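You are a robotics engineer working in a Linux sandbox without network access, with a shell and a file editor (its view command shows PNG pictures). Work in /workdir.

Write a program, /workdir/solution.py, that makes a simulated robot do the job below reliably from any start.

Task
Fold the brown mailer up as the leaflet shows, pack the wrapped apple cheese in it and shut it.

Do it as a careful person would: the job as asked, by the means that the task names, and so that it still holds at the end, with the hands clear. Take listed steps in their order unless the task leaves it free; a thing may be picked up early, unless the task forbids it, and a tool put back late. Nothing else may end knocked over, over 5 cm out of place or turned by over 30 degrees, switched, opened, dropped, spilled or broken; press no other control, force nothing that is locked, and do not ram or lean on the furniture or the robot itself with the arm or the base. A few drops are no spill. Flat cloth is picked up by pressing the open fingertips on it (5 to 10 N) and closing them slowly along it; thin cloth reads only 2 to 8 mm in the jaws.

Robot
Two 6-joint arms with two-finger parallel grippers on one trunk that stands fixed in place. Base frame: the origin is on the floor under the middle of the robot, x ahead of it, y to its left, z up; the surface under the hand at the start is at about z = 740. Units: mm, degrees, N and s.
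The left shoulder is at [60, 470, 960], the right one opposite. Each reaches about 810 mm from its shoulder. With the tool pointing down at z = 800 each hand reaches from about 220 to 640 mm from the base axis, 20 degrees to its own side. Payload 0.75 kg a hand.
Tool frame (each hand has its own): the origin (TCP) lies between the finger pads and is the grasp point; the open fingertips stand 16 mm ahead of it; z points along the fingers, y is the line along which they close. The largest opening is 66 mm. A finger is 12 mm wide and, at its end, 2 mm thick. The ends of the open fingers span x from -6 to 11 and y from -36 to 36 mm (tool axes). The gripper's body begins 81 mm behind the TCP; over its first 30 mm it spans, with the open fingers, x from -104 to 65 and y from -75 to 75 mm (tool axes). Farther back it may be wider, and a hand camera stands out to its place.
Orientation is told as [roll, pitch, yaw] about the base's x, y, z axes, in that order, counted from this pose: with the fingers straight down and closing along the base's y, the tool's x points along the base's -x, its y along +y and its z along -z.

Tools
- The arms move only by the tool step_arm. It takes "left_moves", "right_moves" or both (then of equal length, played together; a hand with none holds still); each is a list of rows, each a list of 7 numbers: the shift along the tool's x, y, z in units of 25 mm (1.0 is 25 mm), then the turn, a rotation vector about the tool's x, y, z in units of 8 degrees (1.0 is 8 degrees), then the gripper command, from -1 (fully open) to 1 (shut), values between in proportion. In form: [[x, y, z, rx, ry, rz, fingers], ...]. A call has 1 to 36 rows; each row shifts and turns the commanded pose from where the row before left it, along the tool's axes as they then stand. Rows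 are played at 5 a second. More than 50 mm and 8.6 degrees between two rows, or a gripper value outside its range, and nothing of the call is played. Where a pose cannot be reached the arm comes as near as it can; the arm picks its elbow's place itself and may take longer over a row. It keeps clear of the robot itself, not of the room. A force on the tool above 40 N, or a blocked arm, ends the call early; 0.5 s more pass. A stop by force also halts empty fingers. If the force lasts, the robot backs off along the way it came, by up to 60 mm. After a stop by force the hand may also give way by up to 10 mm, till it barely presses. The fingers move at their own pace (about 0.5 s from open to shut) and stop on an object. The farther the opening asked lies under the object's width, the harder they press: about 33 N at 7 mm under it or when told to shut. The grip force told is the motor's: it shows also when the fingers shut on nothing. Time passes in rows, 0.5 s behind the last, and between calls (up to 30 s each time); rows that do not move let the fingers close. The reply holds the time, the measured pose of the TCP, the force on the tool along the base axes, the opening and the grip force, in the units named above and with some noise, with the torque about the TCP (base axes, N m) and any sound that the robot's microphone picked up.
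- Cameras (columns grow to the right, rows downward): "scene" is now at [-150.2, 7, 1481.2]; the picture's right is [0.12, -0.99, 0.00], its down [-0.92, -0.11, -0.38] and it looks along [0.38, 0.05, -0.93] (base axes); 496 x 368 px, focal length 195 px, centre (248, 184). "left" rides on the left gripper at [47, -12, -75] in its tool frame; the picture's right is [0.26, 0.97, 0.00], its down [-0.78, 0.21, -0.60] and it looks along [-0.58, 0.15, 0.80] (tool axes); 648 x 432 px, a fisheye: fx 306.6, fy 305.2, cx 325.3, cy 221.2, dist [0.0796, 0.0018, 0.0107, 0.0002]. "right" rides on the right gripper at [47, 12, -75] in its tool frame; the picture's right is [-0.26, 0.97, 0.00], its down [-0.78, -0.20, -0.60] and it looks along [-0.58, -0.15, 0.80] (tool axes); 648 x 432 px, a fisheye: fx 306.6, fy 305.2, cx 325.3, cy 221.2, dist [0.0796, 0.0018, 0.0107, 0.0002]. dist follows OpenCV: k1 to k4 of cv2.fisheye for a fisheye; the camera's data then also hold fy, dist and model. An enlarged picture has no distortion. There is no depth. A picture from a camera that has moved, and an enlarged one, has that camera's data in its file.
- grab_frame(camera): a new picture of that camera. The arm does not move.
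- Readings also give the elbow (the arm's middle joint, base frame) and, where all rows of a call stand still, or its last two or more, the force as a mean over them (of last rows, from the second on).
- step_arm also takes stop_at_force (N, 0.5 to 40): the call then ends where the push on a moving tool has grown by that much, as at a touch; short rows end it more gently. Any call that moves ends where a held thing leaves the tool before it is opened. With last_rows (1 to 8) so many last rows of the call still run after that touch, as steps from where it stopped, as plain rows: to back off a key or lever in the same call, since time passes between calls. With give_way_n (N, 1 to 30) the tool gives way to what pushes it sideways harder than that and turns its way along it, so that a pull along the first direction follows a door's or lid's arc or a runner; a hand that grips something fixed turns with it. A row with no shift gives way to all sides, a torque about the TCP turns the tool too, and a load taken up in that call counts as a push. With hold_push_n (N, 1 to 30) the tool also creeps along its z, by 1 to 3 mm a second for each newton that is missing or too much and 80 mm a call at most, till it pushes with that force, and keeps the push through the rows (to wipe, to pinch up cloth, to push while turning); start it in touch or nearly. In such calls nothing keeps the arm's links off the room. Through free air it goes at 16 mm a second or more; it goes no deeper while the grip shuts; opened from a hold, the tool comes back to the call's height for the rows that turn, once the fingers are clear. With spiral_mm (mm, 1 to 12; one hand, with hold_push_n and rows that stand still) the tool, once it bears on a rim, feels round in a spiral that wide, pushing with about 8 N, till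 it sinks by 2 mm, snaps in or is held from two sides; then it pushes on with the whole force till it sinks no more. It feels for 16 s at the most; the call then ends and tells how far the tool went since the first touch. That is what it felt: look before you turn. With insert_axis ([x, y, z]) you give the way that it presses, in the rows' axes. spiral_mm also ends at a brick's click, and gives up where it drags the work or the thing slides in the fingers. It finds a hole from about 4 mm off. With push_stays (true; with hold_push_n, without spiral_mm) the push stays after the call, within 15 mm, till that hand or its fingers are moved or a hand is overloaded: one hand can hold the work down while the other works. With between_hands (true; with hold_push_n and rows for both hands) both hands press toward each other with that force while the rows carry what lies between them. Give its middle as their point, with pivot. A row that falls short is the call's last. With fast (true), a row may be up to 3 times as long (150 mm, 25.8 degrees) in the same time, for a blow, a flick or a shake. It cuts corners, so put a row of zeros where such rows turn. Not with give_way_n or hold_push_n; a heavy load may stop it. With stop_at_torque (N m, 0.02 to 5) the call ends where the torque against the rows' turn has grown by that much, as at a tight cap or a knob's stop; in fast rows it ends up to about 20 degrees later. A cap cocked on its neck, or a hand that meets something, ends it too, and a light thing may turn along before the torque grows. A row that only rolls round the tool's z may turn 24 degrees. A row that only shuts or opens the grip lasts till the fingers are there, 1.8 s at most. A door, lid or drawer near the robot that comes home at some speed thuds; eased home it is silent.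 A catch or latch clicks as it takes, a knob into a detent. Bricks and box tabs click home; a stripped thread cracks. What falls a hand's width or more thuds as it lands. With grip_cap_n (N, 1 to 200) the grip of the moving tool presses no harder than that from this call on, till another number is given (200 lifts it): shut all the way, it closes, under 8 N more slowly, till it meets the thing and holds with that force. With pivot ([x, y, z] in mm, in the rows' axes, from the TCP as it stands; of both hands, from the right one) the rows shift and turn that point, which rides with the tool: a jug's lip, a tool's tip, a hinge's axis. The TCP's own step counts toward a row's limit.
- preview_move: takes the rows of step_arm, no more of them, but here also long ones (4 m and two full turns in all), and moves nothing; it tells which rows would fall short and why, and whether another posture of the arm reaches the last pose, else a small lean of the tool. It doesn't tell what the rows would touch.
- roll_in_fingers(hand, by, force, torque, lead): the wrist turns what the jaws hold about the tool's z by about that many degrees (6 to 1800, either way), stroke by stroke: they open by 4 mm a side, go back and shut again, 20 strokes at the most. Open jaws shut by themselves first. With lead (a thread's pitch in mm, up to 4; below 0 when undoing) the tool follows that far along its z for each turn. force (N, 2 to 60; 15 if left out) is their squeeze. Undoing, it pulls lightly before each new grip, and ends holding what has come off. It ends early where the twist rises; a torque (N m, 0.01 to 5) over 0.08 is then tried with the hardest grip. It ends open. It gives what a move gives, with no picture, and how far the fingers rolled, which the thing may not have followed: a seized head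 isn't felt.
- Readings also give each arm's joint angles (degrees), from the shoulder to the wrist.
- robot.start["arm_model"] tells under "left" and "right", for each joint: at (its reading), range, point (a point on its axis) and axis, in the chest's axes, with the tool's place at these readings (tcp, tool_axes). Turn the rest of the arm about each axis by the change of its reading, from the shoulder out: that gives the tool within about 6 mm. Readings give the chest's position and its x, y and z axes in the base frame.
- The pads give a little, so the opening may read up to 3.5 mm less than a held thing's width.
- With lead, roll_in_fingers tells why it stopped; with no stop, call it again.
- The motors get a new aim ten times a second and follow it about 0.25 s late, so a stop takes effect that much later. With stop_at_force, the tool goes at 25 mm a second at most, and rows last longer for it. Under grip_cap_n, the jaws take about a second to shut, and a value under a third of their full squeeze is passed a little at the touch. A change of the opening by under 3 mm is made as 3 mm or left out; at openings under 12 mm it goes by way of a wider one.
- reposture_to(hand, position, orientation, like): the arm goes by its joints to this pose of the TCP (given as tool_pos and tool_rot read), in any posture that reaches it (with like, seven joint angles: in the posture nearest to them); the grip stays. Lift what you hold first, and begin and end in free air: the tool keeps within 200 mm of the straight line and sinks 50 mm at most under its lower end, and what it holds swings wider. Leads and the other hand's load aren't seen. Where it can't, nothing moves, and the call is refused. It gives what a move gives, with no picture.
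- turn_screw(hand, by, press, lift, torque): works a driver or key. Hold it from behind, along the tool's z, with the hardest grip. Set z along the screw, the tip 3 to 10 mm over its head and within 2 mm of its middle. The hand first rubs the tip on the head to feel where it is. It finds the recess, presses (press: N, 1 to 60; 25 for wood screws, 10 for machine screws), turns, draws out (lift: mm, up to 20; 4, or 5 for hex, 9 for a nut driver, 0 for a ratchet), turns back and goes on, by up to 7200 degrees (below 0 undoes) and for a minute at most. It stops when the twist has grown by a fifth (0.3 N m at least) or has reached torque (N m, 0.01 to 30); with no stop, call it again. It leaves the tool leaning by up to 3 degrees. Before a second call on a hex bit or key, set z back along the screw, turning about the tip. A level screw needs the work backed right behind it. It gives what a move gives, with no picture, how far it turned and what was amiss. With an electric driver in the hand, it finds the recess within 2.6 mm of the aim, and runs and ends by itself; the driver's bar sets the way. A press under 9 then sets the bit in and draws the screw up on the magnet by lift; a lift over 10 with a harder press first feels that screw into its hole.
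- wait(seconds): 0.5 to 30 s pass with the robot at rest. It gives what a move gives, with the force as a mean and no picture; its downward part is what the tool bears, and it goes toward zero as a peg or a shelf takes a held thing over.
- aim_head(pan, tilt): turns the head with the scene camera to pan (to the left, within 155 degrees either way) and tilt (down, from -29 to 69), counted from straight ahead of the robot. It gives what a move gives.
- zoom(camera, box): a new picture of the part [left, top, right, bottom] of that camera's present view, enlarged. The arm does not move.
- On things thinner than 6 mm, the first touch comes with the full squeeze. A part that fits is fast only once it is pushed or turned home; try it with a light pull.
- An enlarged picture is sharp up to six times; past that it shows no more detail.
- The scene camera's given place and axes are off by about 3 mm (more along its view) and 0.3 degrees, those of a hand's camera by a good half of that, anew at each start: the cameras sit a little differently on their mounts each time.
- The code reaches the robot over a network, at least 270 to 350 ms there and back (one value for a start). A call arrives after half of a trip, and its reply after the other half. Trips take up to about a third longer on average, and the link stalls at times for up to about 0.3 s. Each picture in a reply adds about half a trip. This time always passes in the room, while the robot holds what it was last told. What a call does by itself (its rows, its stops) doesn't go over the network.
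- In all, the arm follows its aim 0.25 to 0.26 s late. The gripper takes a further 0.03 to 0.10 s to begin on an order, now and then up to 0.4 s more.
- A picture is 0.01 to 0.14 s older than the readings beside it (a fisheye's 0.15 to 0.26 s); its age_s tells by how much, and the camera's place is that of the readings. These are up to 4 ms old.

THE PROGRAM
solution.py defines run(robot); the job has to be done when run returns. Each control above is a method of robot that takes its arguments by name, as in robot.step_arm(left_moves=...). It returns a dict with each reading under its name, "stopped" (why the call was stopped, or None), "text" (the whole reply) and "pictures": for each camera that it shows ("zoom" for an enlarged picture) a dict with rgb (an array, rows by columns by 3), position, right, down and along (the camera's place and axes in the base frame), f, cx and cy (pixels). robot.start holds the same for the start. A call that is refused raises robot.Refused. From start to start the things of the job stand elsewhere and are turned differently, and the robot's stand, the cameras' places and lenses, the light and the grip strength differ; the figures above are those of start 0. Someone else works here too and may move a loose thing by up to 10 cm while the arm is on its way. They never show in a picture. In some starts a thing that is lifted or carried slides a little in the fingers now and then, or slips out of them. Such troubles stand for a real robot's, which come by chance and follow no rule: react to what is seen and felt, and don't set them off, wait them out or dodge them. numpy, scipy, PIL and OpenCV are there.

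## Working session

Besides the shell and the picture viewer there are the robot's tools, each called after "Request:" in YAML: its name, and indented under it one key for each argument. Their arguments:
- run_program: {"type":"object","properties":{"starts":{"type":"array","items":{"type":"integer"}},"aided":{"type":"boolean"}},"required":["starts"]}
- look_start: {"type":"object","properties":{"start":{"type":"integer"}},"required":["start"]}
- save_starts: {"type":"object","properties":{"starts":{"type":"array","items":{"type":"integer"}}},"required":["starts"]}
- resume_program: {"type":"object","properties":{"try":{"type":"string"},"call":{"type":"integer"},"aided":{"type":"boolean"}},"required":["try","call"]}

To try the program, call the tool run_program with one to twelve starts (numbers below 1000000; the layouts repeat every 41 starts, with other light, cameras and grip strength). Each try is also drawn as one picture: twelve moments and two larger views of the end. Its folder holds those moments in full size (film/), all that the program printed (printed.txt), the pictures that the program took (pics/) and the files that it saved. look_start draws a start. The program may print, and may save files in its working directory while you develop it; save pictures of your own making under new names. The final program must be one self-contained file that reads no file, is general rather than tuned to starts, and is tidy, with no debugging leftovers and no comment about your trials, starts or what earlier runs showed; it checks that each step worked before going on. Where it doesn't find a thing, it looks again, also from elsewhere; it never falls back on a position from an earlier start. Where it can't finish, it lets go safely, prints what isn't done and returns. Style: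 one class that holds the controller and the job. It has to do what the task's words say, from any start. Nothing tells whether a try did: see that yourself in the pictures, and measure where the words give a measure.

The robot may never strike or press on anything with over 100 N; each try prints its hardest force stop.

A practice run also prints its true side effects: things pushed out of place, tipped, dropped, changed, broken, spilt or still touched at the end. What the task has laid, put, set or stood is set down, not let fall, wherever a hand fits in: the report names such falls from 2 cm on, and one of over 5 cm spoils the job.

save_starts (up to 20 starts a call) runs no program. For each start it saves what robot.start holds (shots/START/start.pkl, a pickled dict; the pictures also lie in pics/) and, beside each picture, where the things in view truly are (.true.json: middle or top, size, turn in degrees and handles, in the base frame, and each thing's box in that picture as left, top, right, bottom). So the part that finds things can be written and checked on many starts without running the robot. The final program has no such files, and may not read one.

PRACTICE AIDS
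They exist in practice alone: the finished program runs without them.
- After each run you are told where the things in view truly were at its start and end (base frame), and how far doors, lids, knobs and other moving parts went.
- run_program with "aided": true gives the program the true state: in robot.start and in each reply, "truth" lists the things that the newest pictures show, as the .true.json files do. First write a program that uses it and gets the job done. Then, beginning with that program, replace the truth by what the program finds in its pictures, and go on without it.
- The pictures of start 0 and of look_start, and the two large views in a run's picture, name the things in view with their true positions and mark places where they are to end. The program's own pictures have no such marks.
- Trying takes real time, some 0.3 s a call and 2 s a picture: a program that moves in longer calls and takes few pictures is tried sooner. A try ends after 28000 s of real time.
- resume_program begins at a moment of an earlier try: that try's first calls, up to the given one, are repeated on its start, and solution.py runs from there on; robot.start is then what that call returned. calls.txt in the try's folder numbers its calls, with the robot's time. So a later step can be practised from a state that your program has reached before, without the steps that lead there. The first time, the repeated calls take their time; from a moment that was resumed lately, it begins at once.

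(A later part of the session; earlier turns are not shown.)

```bash
cd /workdir && sed -n 1,420p core.py
```

```text
"""Fold a roll-end mailer, pack the cheese in it and shut it, with two soft-jointed arms."""
import re
from collections import Counter
from contextlib import suppress

import cv2
import numpy as np
from scipy.optimize import least_squares
from scipy.spatial.distance import cdist
from scipy.spatial.transform import Rotation

LEFT, RIGHT = 1, -1
HAND = {LEFT: 'left', RIGHT: 'right'}
TABLE = 740.0                 # height of the table top
HALF = 1.4                    # half the card's thickness
TIP = 16.0                    # from the TCP to the fingertips
OPEN = 66.0                   # largest opening of the fingers
PLACE = ('x', 'y', 'heading')  # the keys that tell where a thing lies on the table


def vec(*values):
    return np.array(values, float)


def turn(x, y, z):
    """Rotation matrix of a rotation vector in degrees."""
    return cv2.Rodrigues(np.radians(vec(x, y, z)))[0]


def turn_of(matrix):
    """Rotation vector, in degrees, of a rotation matrix."""
    return Rotation.from_matrix(matrix).as_rotvec(degrees=True)


# ---------------------------------------------------------------- the arms

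DOWN = np.diag([-1.0, 1.0, -1.0])
JOINT_AXES = vec((0, 0, 1), (0, 1, 0), (0, 1, 0), (1, 0, 0), (0, 1, 0), (1, 0, 0))
JOINT_STEPS = vec((60, -470, 960), (0, 0, 0), (60, 0, 300), (300, 0, 0), (0, 0, 0), (0, 0, 0))
FLANGE = vec((0, 0, 1), (0, 1, 0), (-1, 0, 0))
WRIST_TO_TCP = 199.8
JOINT_LOW = vec(-170, -100, 8, -170, 4, -170)
JOINT_HIGH = vec(170, 68, 174, 170, 122, 170)
STIFFNESS = np.radians(vec(65, 230, 230, 60, 90, 15))            # N m per degree
CALIBRATION_SPREAD = vec(1, 1, 1, 3, 3, 4, 5, 5, 5, 2, 2, 2)     # joint zeros, shift of the arm, shift of its camera


def mirror(side):
    """Takes what is written for the left hand to the given hand."""
    return np.diag([1.0, side, 1.0])


def to_world(place, point, side=LEFT):
    """A point in the frame of a thing on the table, written for its left side, in the robot's frame."""
    return vec(place['x'], place['y'], TABLE) + point @ mirror(side) @ turn(0, 0, -place['heading'])


def from_world(place, point, side=LEFT):
    """The reverse of to_world."""
    return (point - vec(place['x'], place['y'], TABLE)) @ turn(0, 0, place['heading']) @ mirror(side)


def distance(place, other):
    return np.hypot(place['x'] - other['x'], place['y'] - other['y'])


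def displaced(place, change):
    """A thing on the table after a change of its x, y and heading."""
    return {**place, **{name: place[name] + step for name, step in zip(PLACE, change)}}


def aim(azimuth, dip, roll=0, lean=0):
    """Tool axes pointing to azimuth, dip below level, rolled about z, then leant about the closing line."""
    return turn(0, 0, azimuth) @ turn(0, dip - 90, 0) @ DOWN @ turn(0, 0, roll) @ turn(0, lean, 0)


def arm_chain(side, joints):
    """TCP, tool axes, and the origin and axis of each joint."""
    point, axes, origins, hinges = np.zeros(3), np.eye(3), [], []
    rotations = Rotation.from_rotvec(JOINT_AXES * (joints - vec(0, 0, 90, 0, 0, 0))[:, None], degrees=True)
    for step, axis, rotation in zip(JOINT_STEPS, JOINT_AXES, rotations.as_matrix()):
        point = point + axes @ step
        origins.append(point)
        hinges.append(axes @ axis)
        axes = axes @ rotation
    flip = mirror(-side)
    return (flip @ (point + axes[:, 0] * WRIST_TO_TCP), flip @ axes @ FLANGE @ flip,
            origins @ flip, -side * (hinges @ flip))


def arm_joints(side, point, axes):
    """Joint angles for a tool pose, or None where the arm does not reach it."""
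    flip = mirror(-side)
    axes = flip @ axes @ flip
    wrist = flip @ point - axes[:, 2] * WRIST_TO_TCP - JOINT_STEPS[0]
    upper, fore = np.linalg.norm(JOINT_STEPS[2]), JOINT_STEPS[3, 0]
    cosine = (wrist @ wrist - upper ** 2 - fore ** 2) / (2 * upper * fore)
    if abs(cosine) > 1:
        return None
    bend, crook = np.arccos(cosine), np.arctan2(JOINT_STEPS[2, 0], JOINT_STEPS[2, 2])
    lift = np.arctan2(np.hypot(*wrist[:2]), wrist[2]) - np.arctan2(fore * np.sin(bend), upper + fore * cosine)
    first = np.degrees([np.arctan2(wrist[1], wrist[0]), lift - crook, bend + crook])
    rest = (turn(0, 0, first[0]) @ turn(0, first[1] + first[2] - 90, 0)).T @ axes @ FLANGE.T
    joints = np.r_[first, np.degrees([np.arctan2(rest[1, 0], -rest[2, 0]), np.arccos(np.clip(rest[0, 0], -1, 1)),
                                      np.arctan2(rest[0, 1], rest[0, 2])])]
    return joints if (joints > JOINT_LOW).all() and (joints < JOINT_HIGH).all() else None


def servo_lead(side, joints, sense, force):
    """How far the joints' aim must lead them against sag, friction and a force exerted by the fingertips."""
    point, axes, origins, hinges = arm_chain(side, joints)

    def torque(at, load):
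        return np.cross(hinges, at - origins) @ load / 1000

    weight = (torque(origins[2], vec(0, 0, 9.8)) * (np.arange(6) < 2) + torque(origins[3], vec(0, 0, 2.9))
              + torque(point + axes @ vec(-10, 0, -110), vec(0, 0, 8.8)))
    friction = vec(0.3, 0.1 * abs(weight[1]), 0.62, 0.25, 0.3, 0.4)
    return (weight * vec(0, 0.15, 0.16, 0.4, 0.4, 0) + friction * sense
            + torque(point + axes[:, 2] * TIP, force) / STIFFNESS)


def lowest_corner(point, axes, opening):
    """Height over the table of the gripper's lowest corner: fingertip, knuckle, rail or camera."""
    corners = vec((6, opening / 2, TIP), (27, opening / 2 + 31, -56), (18, 75, -77))
    corners = np.r_[corners, corners * (-1, 1, 1), vec((-104, 22, -81), (65, 21, -68))]
    return (point + np.r_[corners, corners * (1, -1, 1)] @ axes.T)[:, 2].min() - TABLE


def approach(goal, offset=0):
    """A waypoint off a goal, to be reached by the joints."""
    return {**goal, 'point': goal['point'] + offset, 'free': True}


def row_between(start, end):
    """The row of step_arm that leads from one commanded pose and opening to the next."""
    shift, twist = (end[0] - start[0]) @ start[1], turn_of(start[1].T @ end[1])
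    return [*(shift / 25).tolist(), *(twist / 8).tolist(), float(np.clip(1 - 2 * end[2] / OPEN, -1, 1))]


# ---------------------------------------------------------------- the blank
# Mailer frame: origin under the middle of the base, x toward the lid, y to the left.

def cut_blank():
    """For each panel: its parent, a point and the axis of its crease, and its outline in the flat blank."""
    def whole(half):
        return half + [(x, -y) for x, y in half[::-1]]

    panels = {
        'base': (None, (0, 0, 0), (0, 0, 1), whole([(-61.5, 98.2), (61.5, 98.2)])),
        'front': ('base', (-61.5, 0, 0), (0, 1, 0),
                  whole([(-113.5, 1), (-116.5, 8), (-124.5, 11.5), (-124.5, 95), (-61.5, 95)])),
        'back': ('base', (61.5, 0, 0), (0, -1, 0), whole([(61.5, 95), (124.4, 95)])),
        'lid': ('back', (124.4, 0, 0), (0, -1, 0), whole([(124.4, 87), (244.1, 87)])),
        'tuck': ('lid', (244.1, 0, 0), (0, -1, 0),
                 whole([(244.1, 82.5), (284, 82.5), (293, 80), (299.6, 73.5), (302, 64.5)]))}
    ear = [(65, 95), (65, 148), (68.5, 152), (107, 152), (120, 128), (122, 95)]
    flaps = [
        ('front ear', 'front', [(-x, y) for x, y in ear]),
        ('back ear', 'back', ear),
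        ('outer', 'base', [(-63, 98.2), (-63, 161.4), (63, 161.4), (63, 98.2)]),
        ('top', '{} outer', [(-58.5, 161.4), (-58.5, 168.1), (58.5, 168.1), (58.5, 161.4)]),
        ('inner', '{} top', [(-58.5, 168.1), (-56, 229), (-45, 229), (-43, 232), (-22, 232), (-20, 229), (20, 229),
                             (22, 232), (43, 232), (45, 229), (56, 229), (58.5, 168.1)]),
        ('wing', 'lid', [(126.4, 87), (128.4, 95), (133.4, 105), (141.3, 115), (152.5, 125), (178.5, 141),
                         (219.5, 141), (238, 87)])]
    for side, hand in HAND.items():
        for name, parent, outline in flaps:
            panels[f'{hand} {name}'] = (parent.format(hand), (0, side * outline[0][1], 0), (side, 0, 0),
                                        [(x, side * y) for x, y in outline])
    return panels


def trace_blank():
    """Points along all panel edges with their outward normals and panels, and a stencil of each panel."""
    points, normals, owners, stencils = [], [], [], []
    for index, (_, _, _, outline) in enumerate(BLANK.values()):
        outline = vec(*outline)
        if cv2.contourArea(outline.astype('f4'), True) < 0:
            outline = outline[::-1]
        stencil = np.zeros(STENCIL_SIZE, np.uint8)
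        cv2.fillPoly(stencil, [np.round((outline + STENCIL_ORIGIN)[:, ::-1] * 32).astype('i4')], 1, shift=4)
        stencils.append(stencil)
        for start, end in zip(outline, np.roll(outline, -1, 0)):
            length = np.linalg.norm(end - start)
            count = int(length / 5)
            for share in (np.arange(count) + 0.5) / max(count, 1):
                points.append([*(start + share * (end - start)), 0])
                normals.append(np.cross([*(end - start), 0], (0, 0, 1)) / length)
                owners.append(index)
    return vec(*points), vec(*normals), np.array(owners), stencils


def stencil_cells(points):
    """Indices of the stencils' cells that lie under these points of the flat blank."""
    return tuple(np.clip(np.round((points + STENCIL_ORIGIN) * 2), 0, vec(*STENCIL_SIZE) - 1).astype(int).T)


BLANK = cut_blank()
PANELS = list(BLANK)
PARENTS = [PANELS.index(panel[0] or 'base') for panel in BLANK.values()]
STENCIL_ORIGIN, STENCIL_SIZE = vec(140, 250), (920, 1000)       # two cells to the millimetre
EDGE_POINTS, EDGE_NORMALS, EDGE_PANELS, STENCILS = trace_blank()
EDGE_IS_CUT = sum(STENCILS)[stencil_cells((EDGE_POINTS + EDGE_NORMALS * 1.2)[:, :2])] == 0
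EDGE_IS_HINGE = np.array([not np.cross(point - BLANK[PANELS[index]][1], BLANK[PANELS[index]][2]).any()
                          for point, index in zip(EDGE_POINTS, EDGE_PANELS)])
OUTLINES = [np.linspace(corners, np.roll(corners, -1, 0), 3, endpoint=False, axis=1).reshape(-1, 3)
            for corners in (vec(*((x, y, 0) for x, y in panel[3])) for panel in BLANK.values())]


def panel_frames(mailer):
    """Axes and origins that take each panel from the flat blank to where it is; mailer holds place and angles."""
    axes, origins = [], []
    for name, (parent, point, axis, _) in BLANK.items():
        if parent is None:
            axes.append(turn(0, 0, mailer['heading']))
            origins.append(vec(mailer['x'], mailer['y'], TABLE + HALF))
        else:
            above, fold = PANELS.index(parent), turn(*vec(*axis) * mailer.get(name, 0))
            axes.append(axes[above] @ fold)
            origins.append(origins[above] + axes[above] @ (point - fold @ point))
    return vec(*axes), vec(*origins)


def panel_frame(panel, angles):
    """Axes and origin that take one panel from the flat blank to its place in the mailer frame."""
    axes, origins = panel_frames({**angles, 'x': 0, 'y': 0, 'heading': 0})
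    return axes[PANELS.index(panel)], origins[PANELS.index(panel)] - vec(0, 0, TABLE)


def spot(panel, point, angles):
    """Where a point of the flat blank (its z counted from the card's middle) gets to in the mailer frame."""
    axes, origin = panel_frame(panel, angles)
    return axes @ point + origin


def first_hits(frames, eye, targets):
    """For rays from the eye through the targets: the first panel met (-1 for none) and how far before the target."""
    rays = targets - eye
    nearest, met = np.full(len(rays), np.inf), np.full(len(rays), -1)
    for index, (axes, origin) in enumerate(zip(*frames)):
        start, way = (eye - origin) @ axes, rays @ axes
        share = -start[2] / np.where(abs(way[:, 2]) < 1e-9, 1e-9, way[:, 2])
        on_card = STENCILS[index][stencil_cells(start[:2] + share[:, None] * way[:, :2])] > 0
        hit = (share > 0) & (share < nearest) & on_card
        nearest[hit], met[hit] = share[hit], index
    return met, (1 - nearest) * np.linalg.norm(rays, axis=1)


def panel_edges(frames, eye, depth=HALF):
    """The edge points as seen from the eye (on the rim that bounds the card), their normals and tangents."""
    axes, origins = frames[0][EDGE_PANELS], frames[1][EDGE_PANELS]
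    points = np.einsum('nij,nj->ni', axes, EDGE_POINTS) + origins
    normals, faces = np.einsum('nij,nj->ni', axes, EDGE_NORMALS), axes[:, :, 2]
    rim = -np.sign(((points - eye) * faces).sum(1) * ((points - eye) * normals).sum(1))
    return points + depth * rim[:, None] * faces, normals, np.cross(faces, normals)


# ---------------------------------------------------------------- pictures

def make_view(picture):
    """A picture's camera, its colours with the cast taken out by the green table, and masks of card, wrap and table."""
    rgb = cv2.GaussianBlur(np.asarray(picture['rgb'], 'f4'), (0, 0), 0.8) + 4
    red, green, blue = rgb.transpose(2, 0, 1)
    light, redness, yellowness = rgb.mean(2), (red - green) / (red + green), (green - blue) / (green + blue)
    greenish = (redness < -0.02) & (yellowness > 0) & (light > 60)
    if greenish.mean() > 0.02:
        redness -= np.clip(np.median(redness[greenish]) + 0.07, -0.03, 0.03)
    table = (redness < -0.033) & (yellowness > -0.02)
    bright = np.median(light[table]) if table.any() else 128
    return {'eye': vec(*picture['position']), 'axes': vec(picture['right'], picture['down'], picture['along']).T,
            'focus': vec(picture['f'], picture.get('fy') or picture['f']), 'centre': vec(picture['cx'], picture['cy']),
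            'fisheye': picture.get('dist'), 'light': light, 'lit': light > 0.6 * bright, 'brown': redness + yellowness,
            'table': (table & (light > 0.3 * bright)).astype('f4'),
            'card': ((redness > 0.03) & (yellowness > 0.05)).astype('f4'), 'card cue': redness,
            'wrap': ((redness > -0.033) & (rgb.max(2) > 0.7 * bright)).astype('f4'),
            'wrap cue': redness + 0.08 * np.log(light)}


def shifted(view, about, change):
    """The view with its camera shifted by change[:3] and turned by change[3:] about a point."""
    rotation = turn(*change[3:])
    return {**view, 'eye': about + change[:3] + rotation @ (view['eye'] - about), 'axes': rotation @ view['axes']}


def project(view, points):
    """The pixels at which a view shows these points."""
    local = (points - view['eye']) @ view['axes']
    if view['fisheye'] is None:
        scale = 1 / np.maximum(local[..., 2], 1e-3)
    else:
        radius = np.maximum(np.hypot(local[..., 0], local[..., 1]), 1e-9)
        angle = np.arctan2(radius, local[..., 2])
        scale = angle * np.polyval([*view['fisheye'][::-1], 1], angle ** 2) / radius
    return local[..., :2] * scale[..., None] * view['focus'] + view['centre']


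def sample(image, pixels):
    """The image's values at these pixels, zero outside it."""
    if not pixels.size:
        return np.zeros(pixels.shape[:-1] + image.shape[2:])
    grid = np.clip(pixels.reshape(-1, pixels.shape[-2], 2), -9, 9999).astype('f4')
    values = cv2.remap(image, grid, None, cv2.INTER_LINEAR, borderMode=cv2.BORDER_CONSTANT, borderValue=0)
    return values.reshape(pixels.shape[:-1] + image.shape[2:])


def across(view, points, normals, tangents):
    """Pixels of edge points and the picture's unit directions that lead outward across the edge."""
    pixels = project(view, points)
    outward = (project(view, points + tangents * 0.2) - pixels)[:, ::-1] * (1, -1)
    outward *= np.sign(((project(view, points + normals * 0.2) - pixels) * outward).sum(1))[:, None]
    return pixels, outward / (np.linalg.norm(outward, axis=1)[:, None] + 1e-9)


def find_rims(view, inside, pixels, outward, span):
    """Across each edge point: how far off the thing ends and the table begins, and whether it was found."""
    steps = np.arange(-span - 4, span + 4.1, 0.5)
    lines = pixels[:, None] + steps[None, :, None] * outward[:, None]
    thing, table, cue = (sample(view[name], lines) for name in (inside, 'table', inside + ' cue'))
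    strength = np.minimum(thing[:, :-16], table[:, 16:]) * (cue[:, 6:-10] - cue[:, 10:-6])
    best = (strength * np.exp(-0.5 * (steps[8:-8] / span) ** 2)).argmax(1)
    return steps[8:-8][best], strength[np.arange(len(best)), best] > 0.025


def fit_edges(pixels_of, measure, spread, spans, start=None):
    """Fits parameters, held near zero by their spread, so that modelled edges fall on the picture's edges.

    Returns them, their information matrix, and how many edge points agree and were found.
    """
    values = np.zeros(len(spread)) if start is None else vec(*start)
    prior = np.diag(1 / np.square(spread))
    for span in spans:
        chosen, outward, offsets = measure(values, span)
        pixels = pixels_of(values)[chosen]
        slopes = np.stack([((pixels_of(values + 0.01 * unit)[chosen] - pixels) * outward).sum(1) / 0.01
                           for unit in np.eye(len(values))], 1)
        step, noise = np.zeros(len(values)), max(span / 5, 0.8)
        for _ in range(6):
            weights = 0.25 / (noise ** 2 + (offsets - slopes @ step) ** 2)
            information = slopes.T @ (slopes * weights[:, None]) + prior
            step = np.linalg.solve(information, slopes.T @ (weights * offsets) - prior @ values)
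        values = values + step
    return values, information, int((abs(offsets - slopes @ step) < 1.5).sum()), len(offsets)


def fit_camera(view, mailer, about, spread, span):
    """The shift and turn of a camera that lay the mailer's outline on its picture."""
    frames = panel_frames(mailer)
    points, normals, tangents = panel_edges(frames, view['eye'])
    free = first_hits(frames, view['eye'], points + 3 * normals)[0] < 0
    points, normals, tangents = points[free], normals[free], tangents[free]

    def pixels_of(change):
        return project(shifted(view, about, change), points)

    def measure(change, reach):
        pixels, outward = across(shifted(view, about, change), points, normals, tangents)
        offsets, found = find_rims(view, 'card', pixels, outward, reach)
        return found, outward[found], offsets[found]

    spans = [max(round(span * share), 4) for share in (1, 1, 0.8, 0.6, 0.4, 0.25, 0.15, 0.1, 0, 0)]
    return fit_edges(pixels_of, measure, spread, spans)


FOLD_RANGES = {'front': (0, 130), 'back': (0, 130), 'lid': (-4, 96), 'tuck': (-4, 100), 'front ear': (-60, 110),
               'back ear': (-60, 110), 'outer': (0, 96), 'top': (0, 96), 'inner': (0, 104), 'wing': (-10, 100)}
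FOLDS = {name: FOLD_RANGES[name.removeprefix('left ').removeprefix('right ')] for name in PANELS[1:]}
USUAL_FOLDS = [dict(zip(names, angles)) for names, stages in (
    (('back', 'lid', 'tuck', 'left wing', 'right wing'),
     ((0, 0, 0, 0, 0), (41, 0, 0, 0, 0), (85, 0, 0, 0, 0), (88, 12, 0, 45, 45), (89, 32, 0, 86, 86),
      (90, 37, 48, 87, 87), (90, 55, 60, 87, 87), (91, 78, 43, 88, 88), (91, 91, 89, 89, 89))),
    (('front', 'left front ear', 'right front ear'), ((0, 0, 0), (20, 0, 0), (75, -10, -10), (90, -25, -30))),
    *((('front', f'{hand} front ear', f'{hand} back ear'), ((85, 86, 90),)) for hand in HAND.values()),
    *(((f'{hand} outer', f'{hand} top', f'{hand} inner'),
       ((0, 0, 0), (0, 0, 19), (44, 0, 20), (32, 55, 18), (51, 53, 62), (90, 81, 99))) for hand in HAND.values()))
    for angles in stages]
AREA_WEIGHT, PRIOR_WEIGHT = 0.08, 7


def make_judge(view):
    """A function that tells how well a state of the mailer explains a picture, by its area and by its cut edges."""
    brown = view['brown'] / np.median(view['brown'][view['card'] > 0])
    area = view['card'] * (brown > 0.65) - np.maximum(view['table'], view['lit'] & (brown < 0.5))
    clear = cv2.erode(cv2.dilate(abs(area), np.ones((7, 7))), np.ones((15, 15)))
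    cues = np.log(view['light']), 2.5 * view['card cue']
    slopes = np.stack([np.stack(np.gradient(cue)[::-1], -1) for cue in cues])
    products = cv2.GaussianBlur(np.einsum('kijm,kijn->ijmn', slopes, slopes).reshape(*area.shape, 4), (0, 0), 1.1)
    products /= max(0.03 ** 2, 7 * np.median(products[..., 0][area > 0]))

    def judge(mailer, with_edges=True):
        frames, covered = panel_frames(mailer), np.zeros(area.shape, np.uint8)
        for outline, axes, origin in zip(OUTLINES, *frames):
            for face in (HALF, -HALF):
                corners = project(view, (outline + (0, 0, face)) @ axes.T + origin)
                cv2.fillPoly(covered, [np.round(corners * 16).astype('i4')], 1, shift=4)
        score = cv2.mean(area, covered)[0] * cv2.countNonZero(covered) * AREA_WEIGHT
        if view['fisheye'] is not None:
            return 2 * score
        if with_edges:
            outside = ((view['eye'] - frames[1]) * frames[0][:, :, 2]).sum(1) < 0
            ridge = (outside != outside[PARENTS]) | outside & (vec(*(mailer.get(name, 0) for name in PANELS)) > 60)
            sharp = EDGE_IS_CUT | EDGE_IS_HINGE & ridge[EDGE_PANELS]
            points, _, tangents = (values[sharp] for values in panel_edges(frames, view['eye'], 0))
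            pixels = project(view, points)
            seen = (first_hits(frames, view['eye'], points)[1] < 4) & (sample(clear, pixels) > 0.5)
            pixels, along = pixels[seen], project(view, points[seen] + tangents[seen]) - pixels[seen]
            length = np.linalg.norm(along, axis=1) + 1e-6
            outward = along[:, ::-1] * (1, -1) / length[:, None]
            contrast = np.einsum('nm,nmk,nk->n', outward, sample(products, pixels).reshape(-1, 2, 2), outward)
            crowd = np.maximum(np.exp(-cdist(pixels, pixels, 'sqeuclidean') / 14) @ length / 1.35, 1)
            score += length / crowd @ np.clip(np.log(contrast + 1e-6), -2.5, 2)
        return score

    return judge


def recognise(views, before, free):
    """The state of the mailer that best explains the pictures; folds that are hidden or not free stay as before."""
    judges, before = [make_judge(view) for view in views], {**dict.fromkeys(FOLDS, 0.0), **before}
    state = dict(before)
```

```bash
cd /workdir && sed -n 420,860p core.py
```

```text
    state = dict(before)

    def merit(option, with_edges):
        changed = [name for name in FOLDS if option[name] != before[name]]
        if not all(FOLDS[name][0] - 1 < option[name] < FOLDS[name][1] + 1 for name in changed):
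            return -np.inf
        return sum(judge(option, with_edges) for judge in judges) - PRIOR_WEIGHT * sum(
            min(np.sqrt(abs(option[name] - before[name]) / 10), 2) for name in changed)

    def improve(changes, with_edges=True):
        options = [state] + [{**state, **{name: change[name] for name in change if name in free or name in PLACE}}
                             for change in changes]
        best = np.argmax([merit(option, with_edges) for option in options])
        state.update(options[best])
        return best > 0

    def improve_place(steps, with_edges):
        for step in steps:
            while improve([{name: state[name] + sign * step * unit} for name, unit in zip(PLACE, (1, 1, 0.4))
                           for sign in (1, -1)], with_edges):
                pass

    for _ in range(2):
        while improve(USUAL_FOLDS, False):
            pass
        improve_place((24, 8, 3), False)
    for step in (6, 4):
        improve_place((3, 1), True)
        while improve(USUAL_FOLDS):
            pass
        for name in free:
            improve([{name: angle} for angle in np.arange(*FOLDS[name], step)])
        for name in reversed(free):
            parent = BLANK[name][0]
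            while improve([{name: state[name] + change} for change in (1.5, -1.5)] + [
                    {parent: state[parent] + change, name: state[name] - change * ratio}
                    for change in (1.5, -1.5, step, -step) for ratio in (1, 1.5, 2.5) if parent != 'base']):
                pass
    return state


def refine(view, mailer):
    """Fits the mailer's place and angles finely to its outline; also tells what share of that, in view, agrees."""
    names, frames = list(mailer), panel_frames(mailer)
    points, normals, _ = panel_edges(frames, view['eye'])
    free = first_hits(frames, view['eye'], points + 3 * normals)[0] < 0

    def changed(change):
        return {name: mailer[name] + step for name, step in zip(names, change)}

    def edges(change):
        return [values[free] for values in panel_edges(panel_frames(changed(change)), view['eye'])]

    def measure(change, reach):
        pixels, outward = across(view, *edges(change))
        offsets, found = find_rims(view, 'card', pixels, outward, reach)
        return found, outward[found], offsets[found]

    change, _, agree, _ = fit_edges(lambda change: project(view, edges(change)[0]), measure,
                                    [4 if name in PLACE else 1.5 for name in names], (5, 4, 4))
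    pixels, outward = across(view, *edges(change))
    in_view = sample(view['card'] + view['table'], pixels + 5 * outward) > 0.5
    return changed(change), agree / max(in_view.sum(), 0.6 * len(pixels))


MAP_CELL = 4.0
MAP_X, MAP_Y = np.meshgrid(np.arange(-100, 1100, MAP_CELL), np.arange(-800, 900, MAP_CELL), indexing='ij')


def table_map(view, mask, height=0):
    """One of the view's masks as seen from straight above."""
    return sample(view[mask], project(view, np.stack([MAP_X, MAP_Y, np.full_like(MAP_X, TABLE + height)], -1)))


def match_shape(evidence, outlines, headings, allowed):
    """Where in the allowed cells a flat shape with table all round it matches a map best, and how well (1 at best)."""
    reach, best = int((max(np.linalg.norm(outline, axis=1).max() for outline in outlines) + 25) / MAP_CELL), (None, -1)
    for heading in headings:
        shape = np.zeros((2 * reach + 1,) * 2, np.uint8)
        for outline in outlines:
            corners = outline @ turn(0, 0, heading)[:2, :2].T / MAP_CELL + reach
            cv2.fillPoly(shape, [np.round(corners[:, ::-1]).astype('i4')], 1)
        border = cv2.dilate(shape, np.ones((11, 11), np.uint8)) - shape
        pattern = (shape / shape.sum() - border / border.sum()).astype('f4') / 2
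        score = cv2.filter2D(evidence, -1, pattern, borderType=cv2.BORDER_CONSTANT) * allowed
        cell = np.unravel_index(score.argmax(), score.shape)
        if score[cell] > best[1]:
            best = {'x': MAP_X[cell], 'y': MAP_Y[cell], 'heading': float(heading)}, score[cell]
    return best


def match_blank(view):
    """The rough place of the flat blank, and how well it matches there."""
    outlines = [vec(*panel[3]) for panel in BLANK.values()]
    return match_shape(table_map(view, 'card') - table_map(view, 'table'), outlines, range(-180, 180, 4),
                       (MAP_X > 120) & (MAP_X < 650))


CHEESE = vec(120, 55, 32)
CHEESE_ROUNDING = 0.6         # how far its rounded edges lie inside a sharp block's


def match_cheese(view, mailer, near=None):
    """The rough place of the cheese, outside the mailer and perhaps near a place, and how well it matches."""
    outline = vec((1, 1), (1, -1), (-1, -1), (-1, 1)) * (CHEESE[:2] + 8) / 2
    evidence = table_map(view, 'wrap', CHEESE[2] / 2) - table_map(view, 'table', CHEESE[2] / 2)
    cells = np.stack([MAP_X.ravel(), MAP_Y.ravel(), np.full(MAP_X.size, TABLE + CHEESE[2] / 2)], 1)
    evidence[first_hits(panel_frames(mailer), view['eye'], cells)[0].reshape(MAP_X.shape) >= 0] = -0.5
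    allowed = (MAP_X > 180) & (MAP_X < 760) & (MAP_Y > -650) & (MAP_Y < 250)
    if near:
        allowed &= np.hypot(MAP_X - near['x'], MAP_Y - near['y']) < 140
    return match_shape(evidence, [outline], range(-90, 90, 5), allowed)


def shows_cheese_inside(view, mailer):
    """Whether the middle of the box shows wrapping rather than card."""
    points = np.stack(np.meshgrid(np.linspace(-10, 24, 12), np.linspace(-50, 50, 30), CHEESE[2] + 2 * HALF), -1)
    brown = sample(view['brown'], project(view, to_world(mailer, points.reshape(-1, 3))))
    return np.percentile(brown, 35) < 0.7 * np.median(view['brown'][view['card'] > 0])


def fit_cheese(view, cheese, span):
    """Lays the outline of the cheese on its picture; also tells how many edge points agree."""
    eye, points, normals, tangents = from_world(cheese, view['eye']) - vec(0, 0, CHEESE[2] / 2), [], [], []
    for along in range(3):
        first, second = np.delete(np.eye(3), along, 0)
        for one, other in ((first, second), (first, -second), (-first, second), (-first, -second)):
            corner = (one + other) * CHEESE / 2
            if ((eye - corner) @ one > 0) != ((eye - corner) @ other > 0):
                for offset in np.arange(6 - CHEESE[along] / 2, CHEESE[along] / 2 - 5, 3):
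                    points.append(corner - CHEESE_ROUNDING * (one + other) + np.eye(3)[along] * offset
                                  + vec(0, 0, CHEESE[2] / 2))
                    normals.append(one + other)
                    tangents.append(np.eye(3)[along])

    def pixels_of(change):
        return project(view, to_world(displaced(cheese, change), vec(*points)))

    def measure(change, reach):
        place = displaced(cheese, change)
        back = turn(0, 0, -place['heading'])
        pixels, outward = across(view, to_world(place, vec(*points)), normals @ back, tangents @ back)
        offsets, found = find_rims(view, 'wrap', pixels, outward, reach)
        return found, outward[found], offsets[found]

    change, _, agree, _ = fit_edges(pixels_of, measure, vec(15, 15, 8), [span, span, span // 2, 6, 5])
    return displaced(cheese, change), agree


# ---------------------------------------------------------------- the job

ROBOT = {'x': 0.0, 'y': 0.0, 'heading': 0.0}
FLAT_PLACE = {'x': 304.0, 'y': 35.0, 'heading': 0.0}     # where the base lies while the blank is flat
WORK_X = 397.0                # and how far ahead of the arms once the lid is off the table
GAZE = {'pan': 5, 'tilt': 60}
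MAILER_SHIFTS = (0, 0, 0), (45, 0, 0), (-45, 0, 0), (0, 45, 0), (0, -45, 0), (0, 0, 18), (0, 0, -18)
SEARCH_POSES = ((280, 470, 200), -15), ((200, 650, 200), -35), ((330, 250, 260), 25)      # hands and head's pan
STANDBY = (0, 270, 120), aim(-90, 60, -90)
CHEESE_HOLD = 10.0            # height of the fingertips on the cheese
WALL_GRIP, WALL_LEAN = -31.0, -8.0     # where and how leant the fingers work on a side wall, to clear the lid
INSIDE_AXES = aim(-90, 77, 90)
FLAP_SPAN = 59.5              # opening of the fingers from a flap's crease to its edge
CREASE_FORCES = (18, 10), (20, 13), (20, 8)    # press and squeeze to lift a flap with, taken in turn
GENTLE = 6.0                  # squeeze that leaves no dent


class Stopped(Exception):
    """A step was cut short."""


class MailerJob:
    """Controls the two arms and does the job with them."""

    def __init__(self, robot):
        self.robot = robot
        self.readings = robot.start
        self.scene = make_view(robot.start['pictures']['scene'])
        self.scene_error = (np.zeros(3), np.zeros(6))
        self.mailer = self.cheese = None
        self.waiting = self.work_place = None                       # where the cheese waits and the mailer is folded
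        self.latched = set()                                        # sides whose tabs have clicked home
        self.packed = False
        self.clicks = 0                                             # how many clicks have been heard
        self.slack = 1                                              # share of the usual leeway in the mailer's place
        self.attempts = Counter()                                   # how often each step has been begun
        self.repeats = 0                                            # and how often the present one was before
        self.calibration = {side: np.zeros(12) for side in HAND}
        self.sightings = {side: [] for side in HAND}
        self.command = {}                                           # pose that each arm was last told
        self.joints = {}                                            # joint angles that each arm is meant to have
        self.sense = {side: np.zeros(6) for side in HAND}           # which way each joint last turned
        self.trim = {side: np.zeros(6) for side in HAND}
        self.load = {side: np.zeros(3) for side in HAND}
        self.opening = {side: OPEN for side in HAND}

    # ------------------------------------------------------------ readings

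    def call(self, tool, **arguments):
        """Uses a tool of the robot, and keeps its readings and what it heard."""
        try:
            reply = getattr(self.robot, tool)(**arguments)
        except self.robot.Refused as refusal:
            raise Stopped(f'{tool} was refused') from refusal
        self.clicks += ' '.join(re.findall('heard: .*', reply['text'])).count('click')
        if 'left_tool_pos' in reply:
            self.readings = reply
        return reply

    def read(self, side, name):
        return np.array(self.readings[f'{HAND[side]}_{name}'], float)

    def read_pose(self, side):
        """The TCP and the tool axes as the motors read them."""
        rotation = Rotation.from_euler('xyz', self.read(side, 'tool_rot'), degrees=True)
        return self.read(side, 'tool_pos'), rotation.as_matrix() @ DOWN

    def read_joints(self, side):
        return np.delete(self.read(side, 'joint angles'), 2)

    def true_pose(self, side, joints=None, calibration=None):
        """The TCP and the tool axes with the calibration applied."""
        joints = self.read_joints(side) if joints is None else joints
        calibration = self.calibration[side] if calibration is None else calibration
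        point, axes = arm_chain(side, joints + calibration[:6])[:2]
        return point + calibration[6:9], axes

    def joints_for(self, side, point, axes):
        """The joint readings at which a hand truly has this pose."""
        joints = arm_joints(side, point - self.calibration[side][6:9], axes)
        if joints is None:
            raise Stopped(f'the {HAND[side]} hand cannot reach {np.round(point)}')
        return joints - self.calibration[side][:6]

    # ------------------------------------------------------------ motion

    def at(self, side, point, axes, opening=0, finger=0, force=(0, 0, 0), free=False, place=None):
        """A waypoint that puts a fingertip (1 or -1; 0 for between them) at a point of the mailer frame.

        It is written for the left hand; force is what the tip is to exert; free ones are reached by the joints.
        """
        place = place or self.mailer
        frame = turn(0, 0, place['heading']) @ mirror(side)
        tool = frame @ axes @ mirror(side)
        tip = to_world(place, point, side)
        return {'point': tip - tool @ vec(0, side * finger * opening / 2, TIP), 'tip': tip, 'axes': tool,
                'opening': opening, 'force': frame @ force, 'free': free}

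    def fingertip(self, side, finger=0, place=None):
        """Where a fingertip truly is, in the mailer frame as written for the left hand."""
        point, axes = self.true_pose(side)
        tip = point + axes @ vec(0, side * finger * self.read(side, 'width') / 2, TIP)
        return from_world(place or self.mailer, tip, side)

    def plan(self, side, way, pace):
        """Joint angles, opening and force for each row of a way; it sinks slowly near the table and never into it."""
        joints, opening, force, steps = self.joints[side], self.opening[side], self.load[side], []
        for goal in way:
            point, axes = self.true_pose(side, joints)
            end = self.joints_for(side, goal['point'], goal['axes'])
            twist, height = turn_of(axes.T @ goal['axes']), lowest_corner(goal['point'], goal['axes'], goal['opening'])
            if height < min(-6, lowest_corner(point, axes, opening)):
                raise Stopped(f'the {HAND[side]} hand would meet the table')
            count = 1 + int(max(np.linalg.norm(goal['point'] - point) / pace,
                                np.linalg.norm(twist) / min(6.5, pace / 2),
                                np.linalg.norm(goal['force'] - force) / 5,
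                                goal['free'] * abs(end - joints).max() / 9,
                                (height < 70) * (point - goal['point'])[2] / 13))
            for share in np.arange(1, count + 1) / count:
                between = joints + share * (end - joints) if goal['free'] else self.joints_for(
                    side, point + share * (goal['point'] - point), axes @ turn(*share * twist))
                steps.append((between, opening + share * (goal['opening'] - opening),
                              force + share * (goal['force'] - force)))
            joints, opening, force = end, goal['opening'], goal['force']
        return steps

    def poses_for(self, side, joints, opening, force):
        """The commanded poses (mostly one) and openings that take an arm on to these joint angles."""
        self.sense[side] = np.clip(self.sense[side] + (joints - self.joints[side]) / 0.15, -1, 1)
        lead = servo_lead(side, joints, self.sense[side], force) + self.trim[side]
        point, axes = arm_chain(side, joints + lead)[:2]
        last_point, last_axes = self.command[side]
        twist = turn_of(last_axes.T @ axes)
        count = 1 + int(max(np.linalg.norm(point - last_point) / 48, np.linalg.norm(twist) / 8.4))
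        self.command[side] = point, axes
        self.joints[side], self.opening[side], self.load[side] = joints, opening, force
        return [(last_point + share * (point - last_point), last_axes @ turn(*share * twist), opening)
                for share in np.arange(1, count + 1) / count]

    def move(self, ways, pace=25, rest=0, **options):
        """Plays a list of waypoints for each hand named; pace is the length of a row."""
        plans = {side: self.plan(side, way, pace) for side, way in ways.items()}
        for side in ways:
            self.trim[side] = np.zeros(6)
        self.play(plans, rest, **options)

    def play(self, plans, rest=0, carrying=False, **options):
        """Sends the rows. Card that slips off a finger ends a call too, but only a lost load ends the move."""
        poses = {side: [(*self.command[side], self.opening[side])] for side in plans}
        for index in range(max(map(len, plans.values())) + rest):
            for side, steps in plans.items():
                poses[side] += self.poses_for(side, *steps[min(index, len(steps) - 1)])
            total = max(map(len, poses.values())) - 1
            for way in poses.values():
                way += way[-1:] * (total + 1 - len(way))
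        done = 0
        while done < total:
            reply = self.call('step_arm', **options, **{
                HAND[side] + '_moves': [row_between(*pair) for pair in zip(way[done:done + 36], way[done + 1:])]
                for side, way in poses.items()})
            short = re.search(r'out of reach.*?row (\d+).*?short by ([\d.]+) mm', reply['text'])
            slipped = re.search(r'(?:row (\d+).*)?held thing', str(reply['stopped']))
            if not reply['stopped'] and not short:
                done += 36
                continue
            try:
                if not (slipped and not carrying or not reply['stopped'] and float(short[2]) < 2):
                    raise Stopped(reply['stopped'] or 'a pose was out of reach')
                done = min(done + int((slipped or short)[1] or 36), total)
                for side in HAND:
                    self.command_pose(side, *(poses[side][done][:2] if side in poses else self.command[side]))
            except Stopped:
                self.resume_from_readings()
                raise

    def resume_from_readings(self):
        """After a stop the arms are told to stay where they are."""
        for side in HAND:
            self.command[side], self.joints[side] = self.read_pose(side), self.read_joints(side)
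            self.load[side], self.trim[side] = np.zeros(3), np.zeros(6)

    def settle(self, *sides, within=1.5):
        """Trims the command of hands in free air until they stand where they are meant to."""
        for _ in range(3):
            plans = {}
            for side in sides:
                meant, found = self.true_pose(side, self.joints[side])[0], self.true_pose(side)[0]
                if np.linalg.norm(meant - found) > within:
                    miss = self.joints[side] - self.read_joints(side)
                    miss[3::2] = 0
                    self.sense[side] = np.where(abs(miss) > 0.15, np.sign(miss), self.sense[side])
                    self.trim[side] = self.trim[side] + 0.6 * miss
                    plans[side] = [(self.joints[side], self.opening[side], self.load[side])]
            if not plans:
                return
            self.play(plans)

    def command_pose(self, side, point, axes):
        """Commands a pose outright, which after a stop makes the command known again."""
        joints = arm_joints(side, point, axes)
        self.call('reposture_to', hand=HAND[side], position=list(point),
                  orientation=list(Rotation.from_matrix(axes @ DOWN).as_euler('xyz', True)),
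                  like=list(np.insert(self.read_joints(side) if joints is None else joints, 2, 0)))

    def reposture(self, side, point, axes):
        """Takes a hand by its joints to a pose as read."""
        self.command_pose(side, point, axes)
        self.command[side], self.joints[side] = (point, axes), arm_joints(side, point, axes)
        self.load[side], self.trim[side] = np.zeros(3), np.zeros(6)

    # ------------------------------------------------------------ looking

    def zoom(self, point, size):
        """An enlarged scene picture, size millimetres wide, round a point."""
        depth, limit = (point - self.scene['eye']) @ self.scene['axes'][:, 2], vec(*self.scene['light'].shape[::-1])
        half = self.scene['focus'][0] * size / 2 / depth * limit / limit[0]
        middle = np.clip(project(self.scene, point), half, limit - half)
        reply = self.call('zoom', camera='scene', box=[int(value) for value in np.r_[middle - half, middle + half]])
        return shifted(make_view(reply['pictures']['zoom']), *self.scene_error)

    def survey(self):
        """A new picture of the whole table."""
        self.scene = make_view(self.call('grab_frame', camera='scene')['pictures']['scene'])
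        return shifted(self.scene, *self.scene_error)

    def find_blank(self, level=False):
        """Finds the flat blank; with level, it also serves to set the scene camera's height and tilt right."""
        self.mailer, score = match_blank(self.survey())
        view = self.zoom(to_world(self.mailer, (85, 0, 0)), 680)
        about = to_world(self.mailer, (0, 0, 0))
        spread = vec(12, 12, 6, 0.3, 0.3, 4) if level else vec(12, 12, 0.01, 0.001, 0.001, 4)
        change, _, agree, _ = fit_camera(view, self.mailer, about, spread, 14)
        self.mailer = displaced(self.mailer, -change[[0, 1, 5]])
        if level:
            self.scene_error = to_world(self.mailer, (0, 0, 0)), change * vec(0, 0, 1, 1, 1, 0)
        return score > 0.35 and agree > 80

    def see_cheese(self):
        """Looks for the cheese on the table: near where it was last, else anywhere within reach."""
        view = self.survey()
        for near in (self.cheese, None):
            rough, score = match_cheese(view, self.mailer, near)
            if score > 0.5:
                seen, agree = fit_cheese(self.zoom(to_world(rough, (0, 0, 16)), 380), rough, 24)
                if agree > 56:
                    self.cheese = seen
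                    return True
        return False

    def see_mailer(self, free, other_views=(), reach=1):
        """Looks for the mailer round its last place and reads its free folds; gives the picture that showed it."""
        for size in (560, 700):
            view = self.zoom(to_world(self.mailer, vec(30, 0, 50)), size * np.sqrt(reach))
            best, to_beat = None, 0.56
            for shift in MAILER_SHIFTS:
                start = displaced(self.mailer, vec(*shift) * reach)
                seen, agreement = refine(view, recognise([view, *other_views], start, free))
                if agreement > to_beat:
                    best, to_beat = seen, agreement + 0.04
                if agreement > 0.7:
                    break
            if best:
                self.mailer = best
                return view
        return None

    def search(self, name, see):
        """Looks for a thing again and again, with the hands elsewhere and the head turned; gives what see gives."""
        for point, pan in SEARCH_POSES:
            self.move({side: [self.at(side, point, aim(0, 90), OPEN, free=True, place=ROBOT)] for side in HAND},
                      pace=45)
            self.call('aim_head', pan=pan, tilt=GAZE['tilt'] - 5)
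            self.survey()
            found = see()
            self.call('aim_head', **GAZE)
            self.survey()
            if found:
                self.move({side: [self.idle(side)] for side in HAND}, pace=45)
                return found
        raise Stopped(f'the {name} was not found')

    def find_cheese(self):
        return self.see_cheese() or self.search('cheese', self.see_cheese)

    def loose_folds(self):
        """The folds that can have moved: none that a latched wall holds, and no wall's top before it is creased."""
        if self.packed:
            return ['lid', 'tuck', 'left wing', 'right wing']
        held = [name.format(HAND[side]) for side in self.latched
                for name in ('{} outer', '{} top', '{} inner', '{} front ear', '{} back ear', 'front', 'back')]
        return [name for name in FOLDS if name not in held and ('top' not in name or self.attempts['fold_ears', LEFT])]
```

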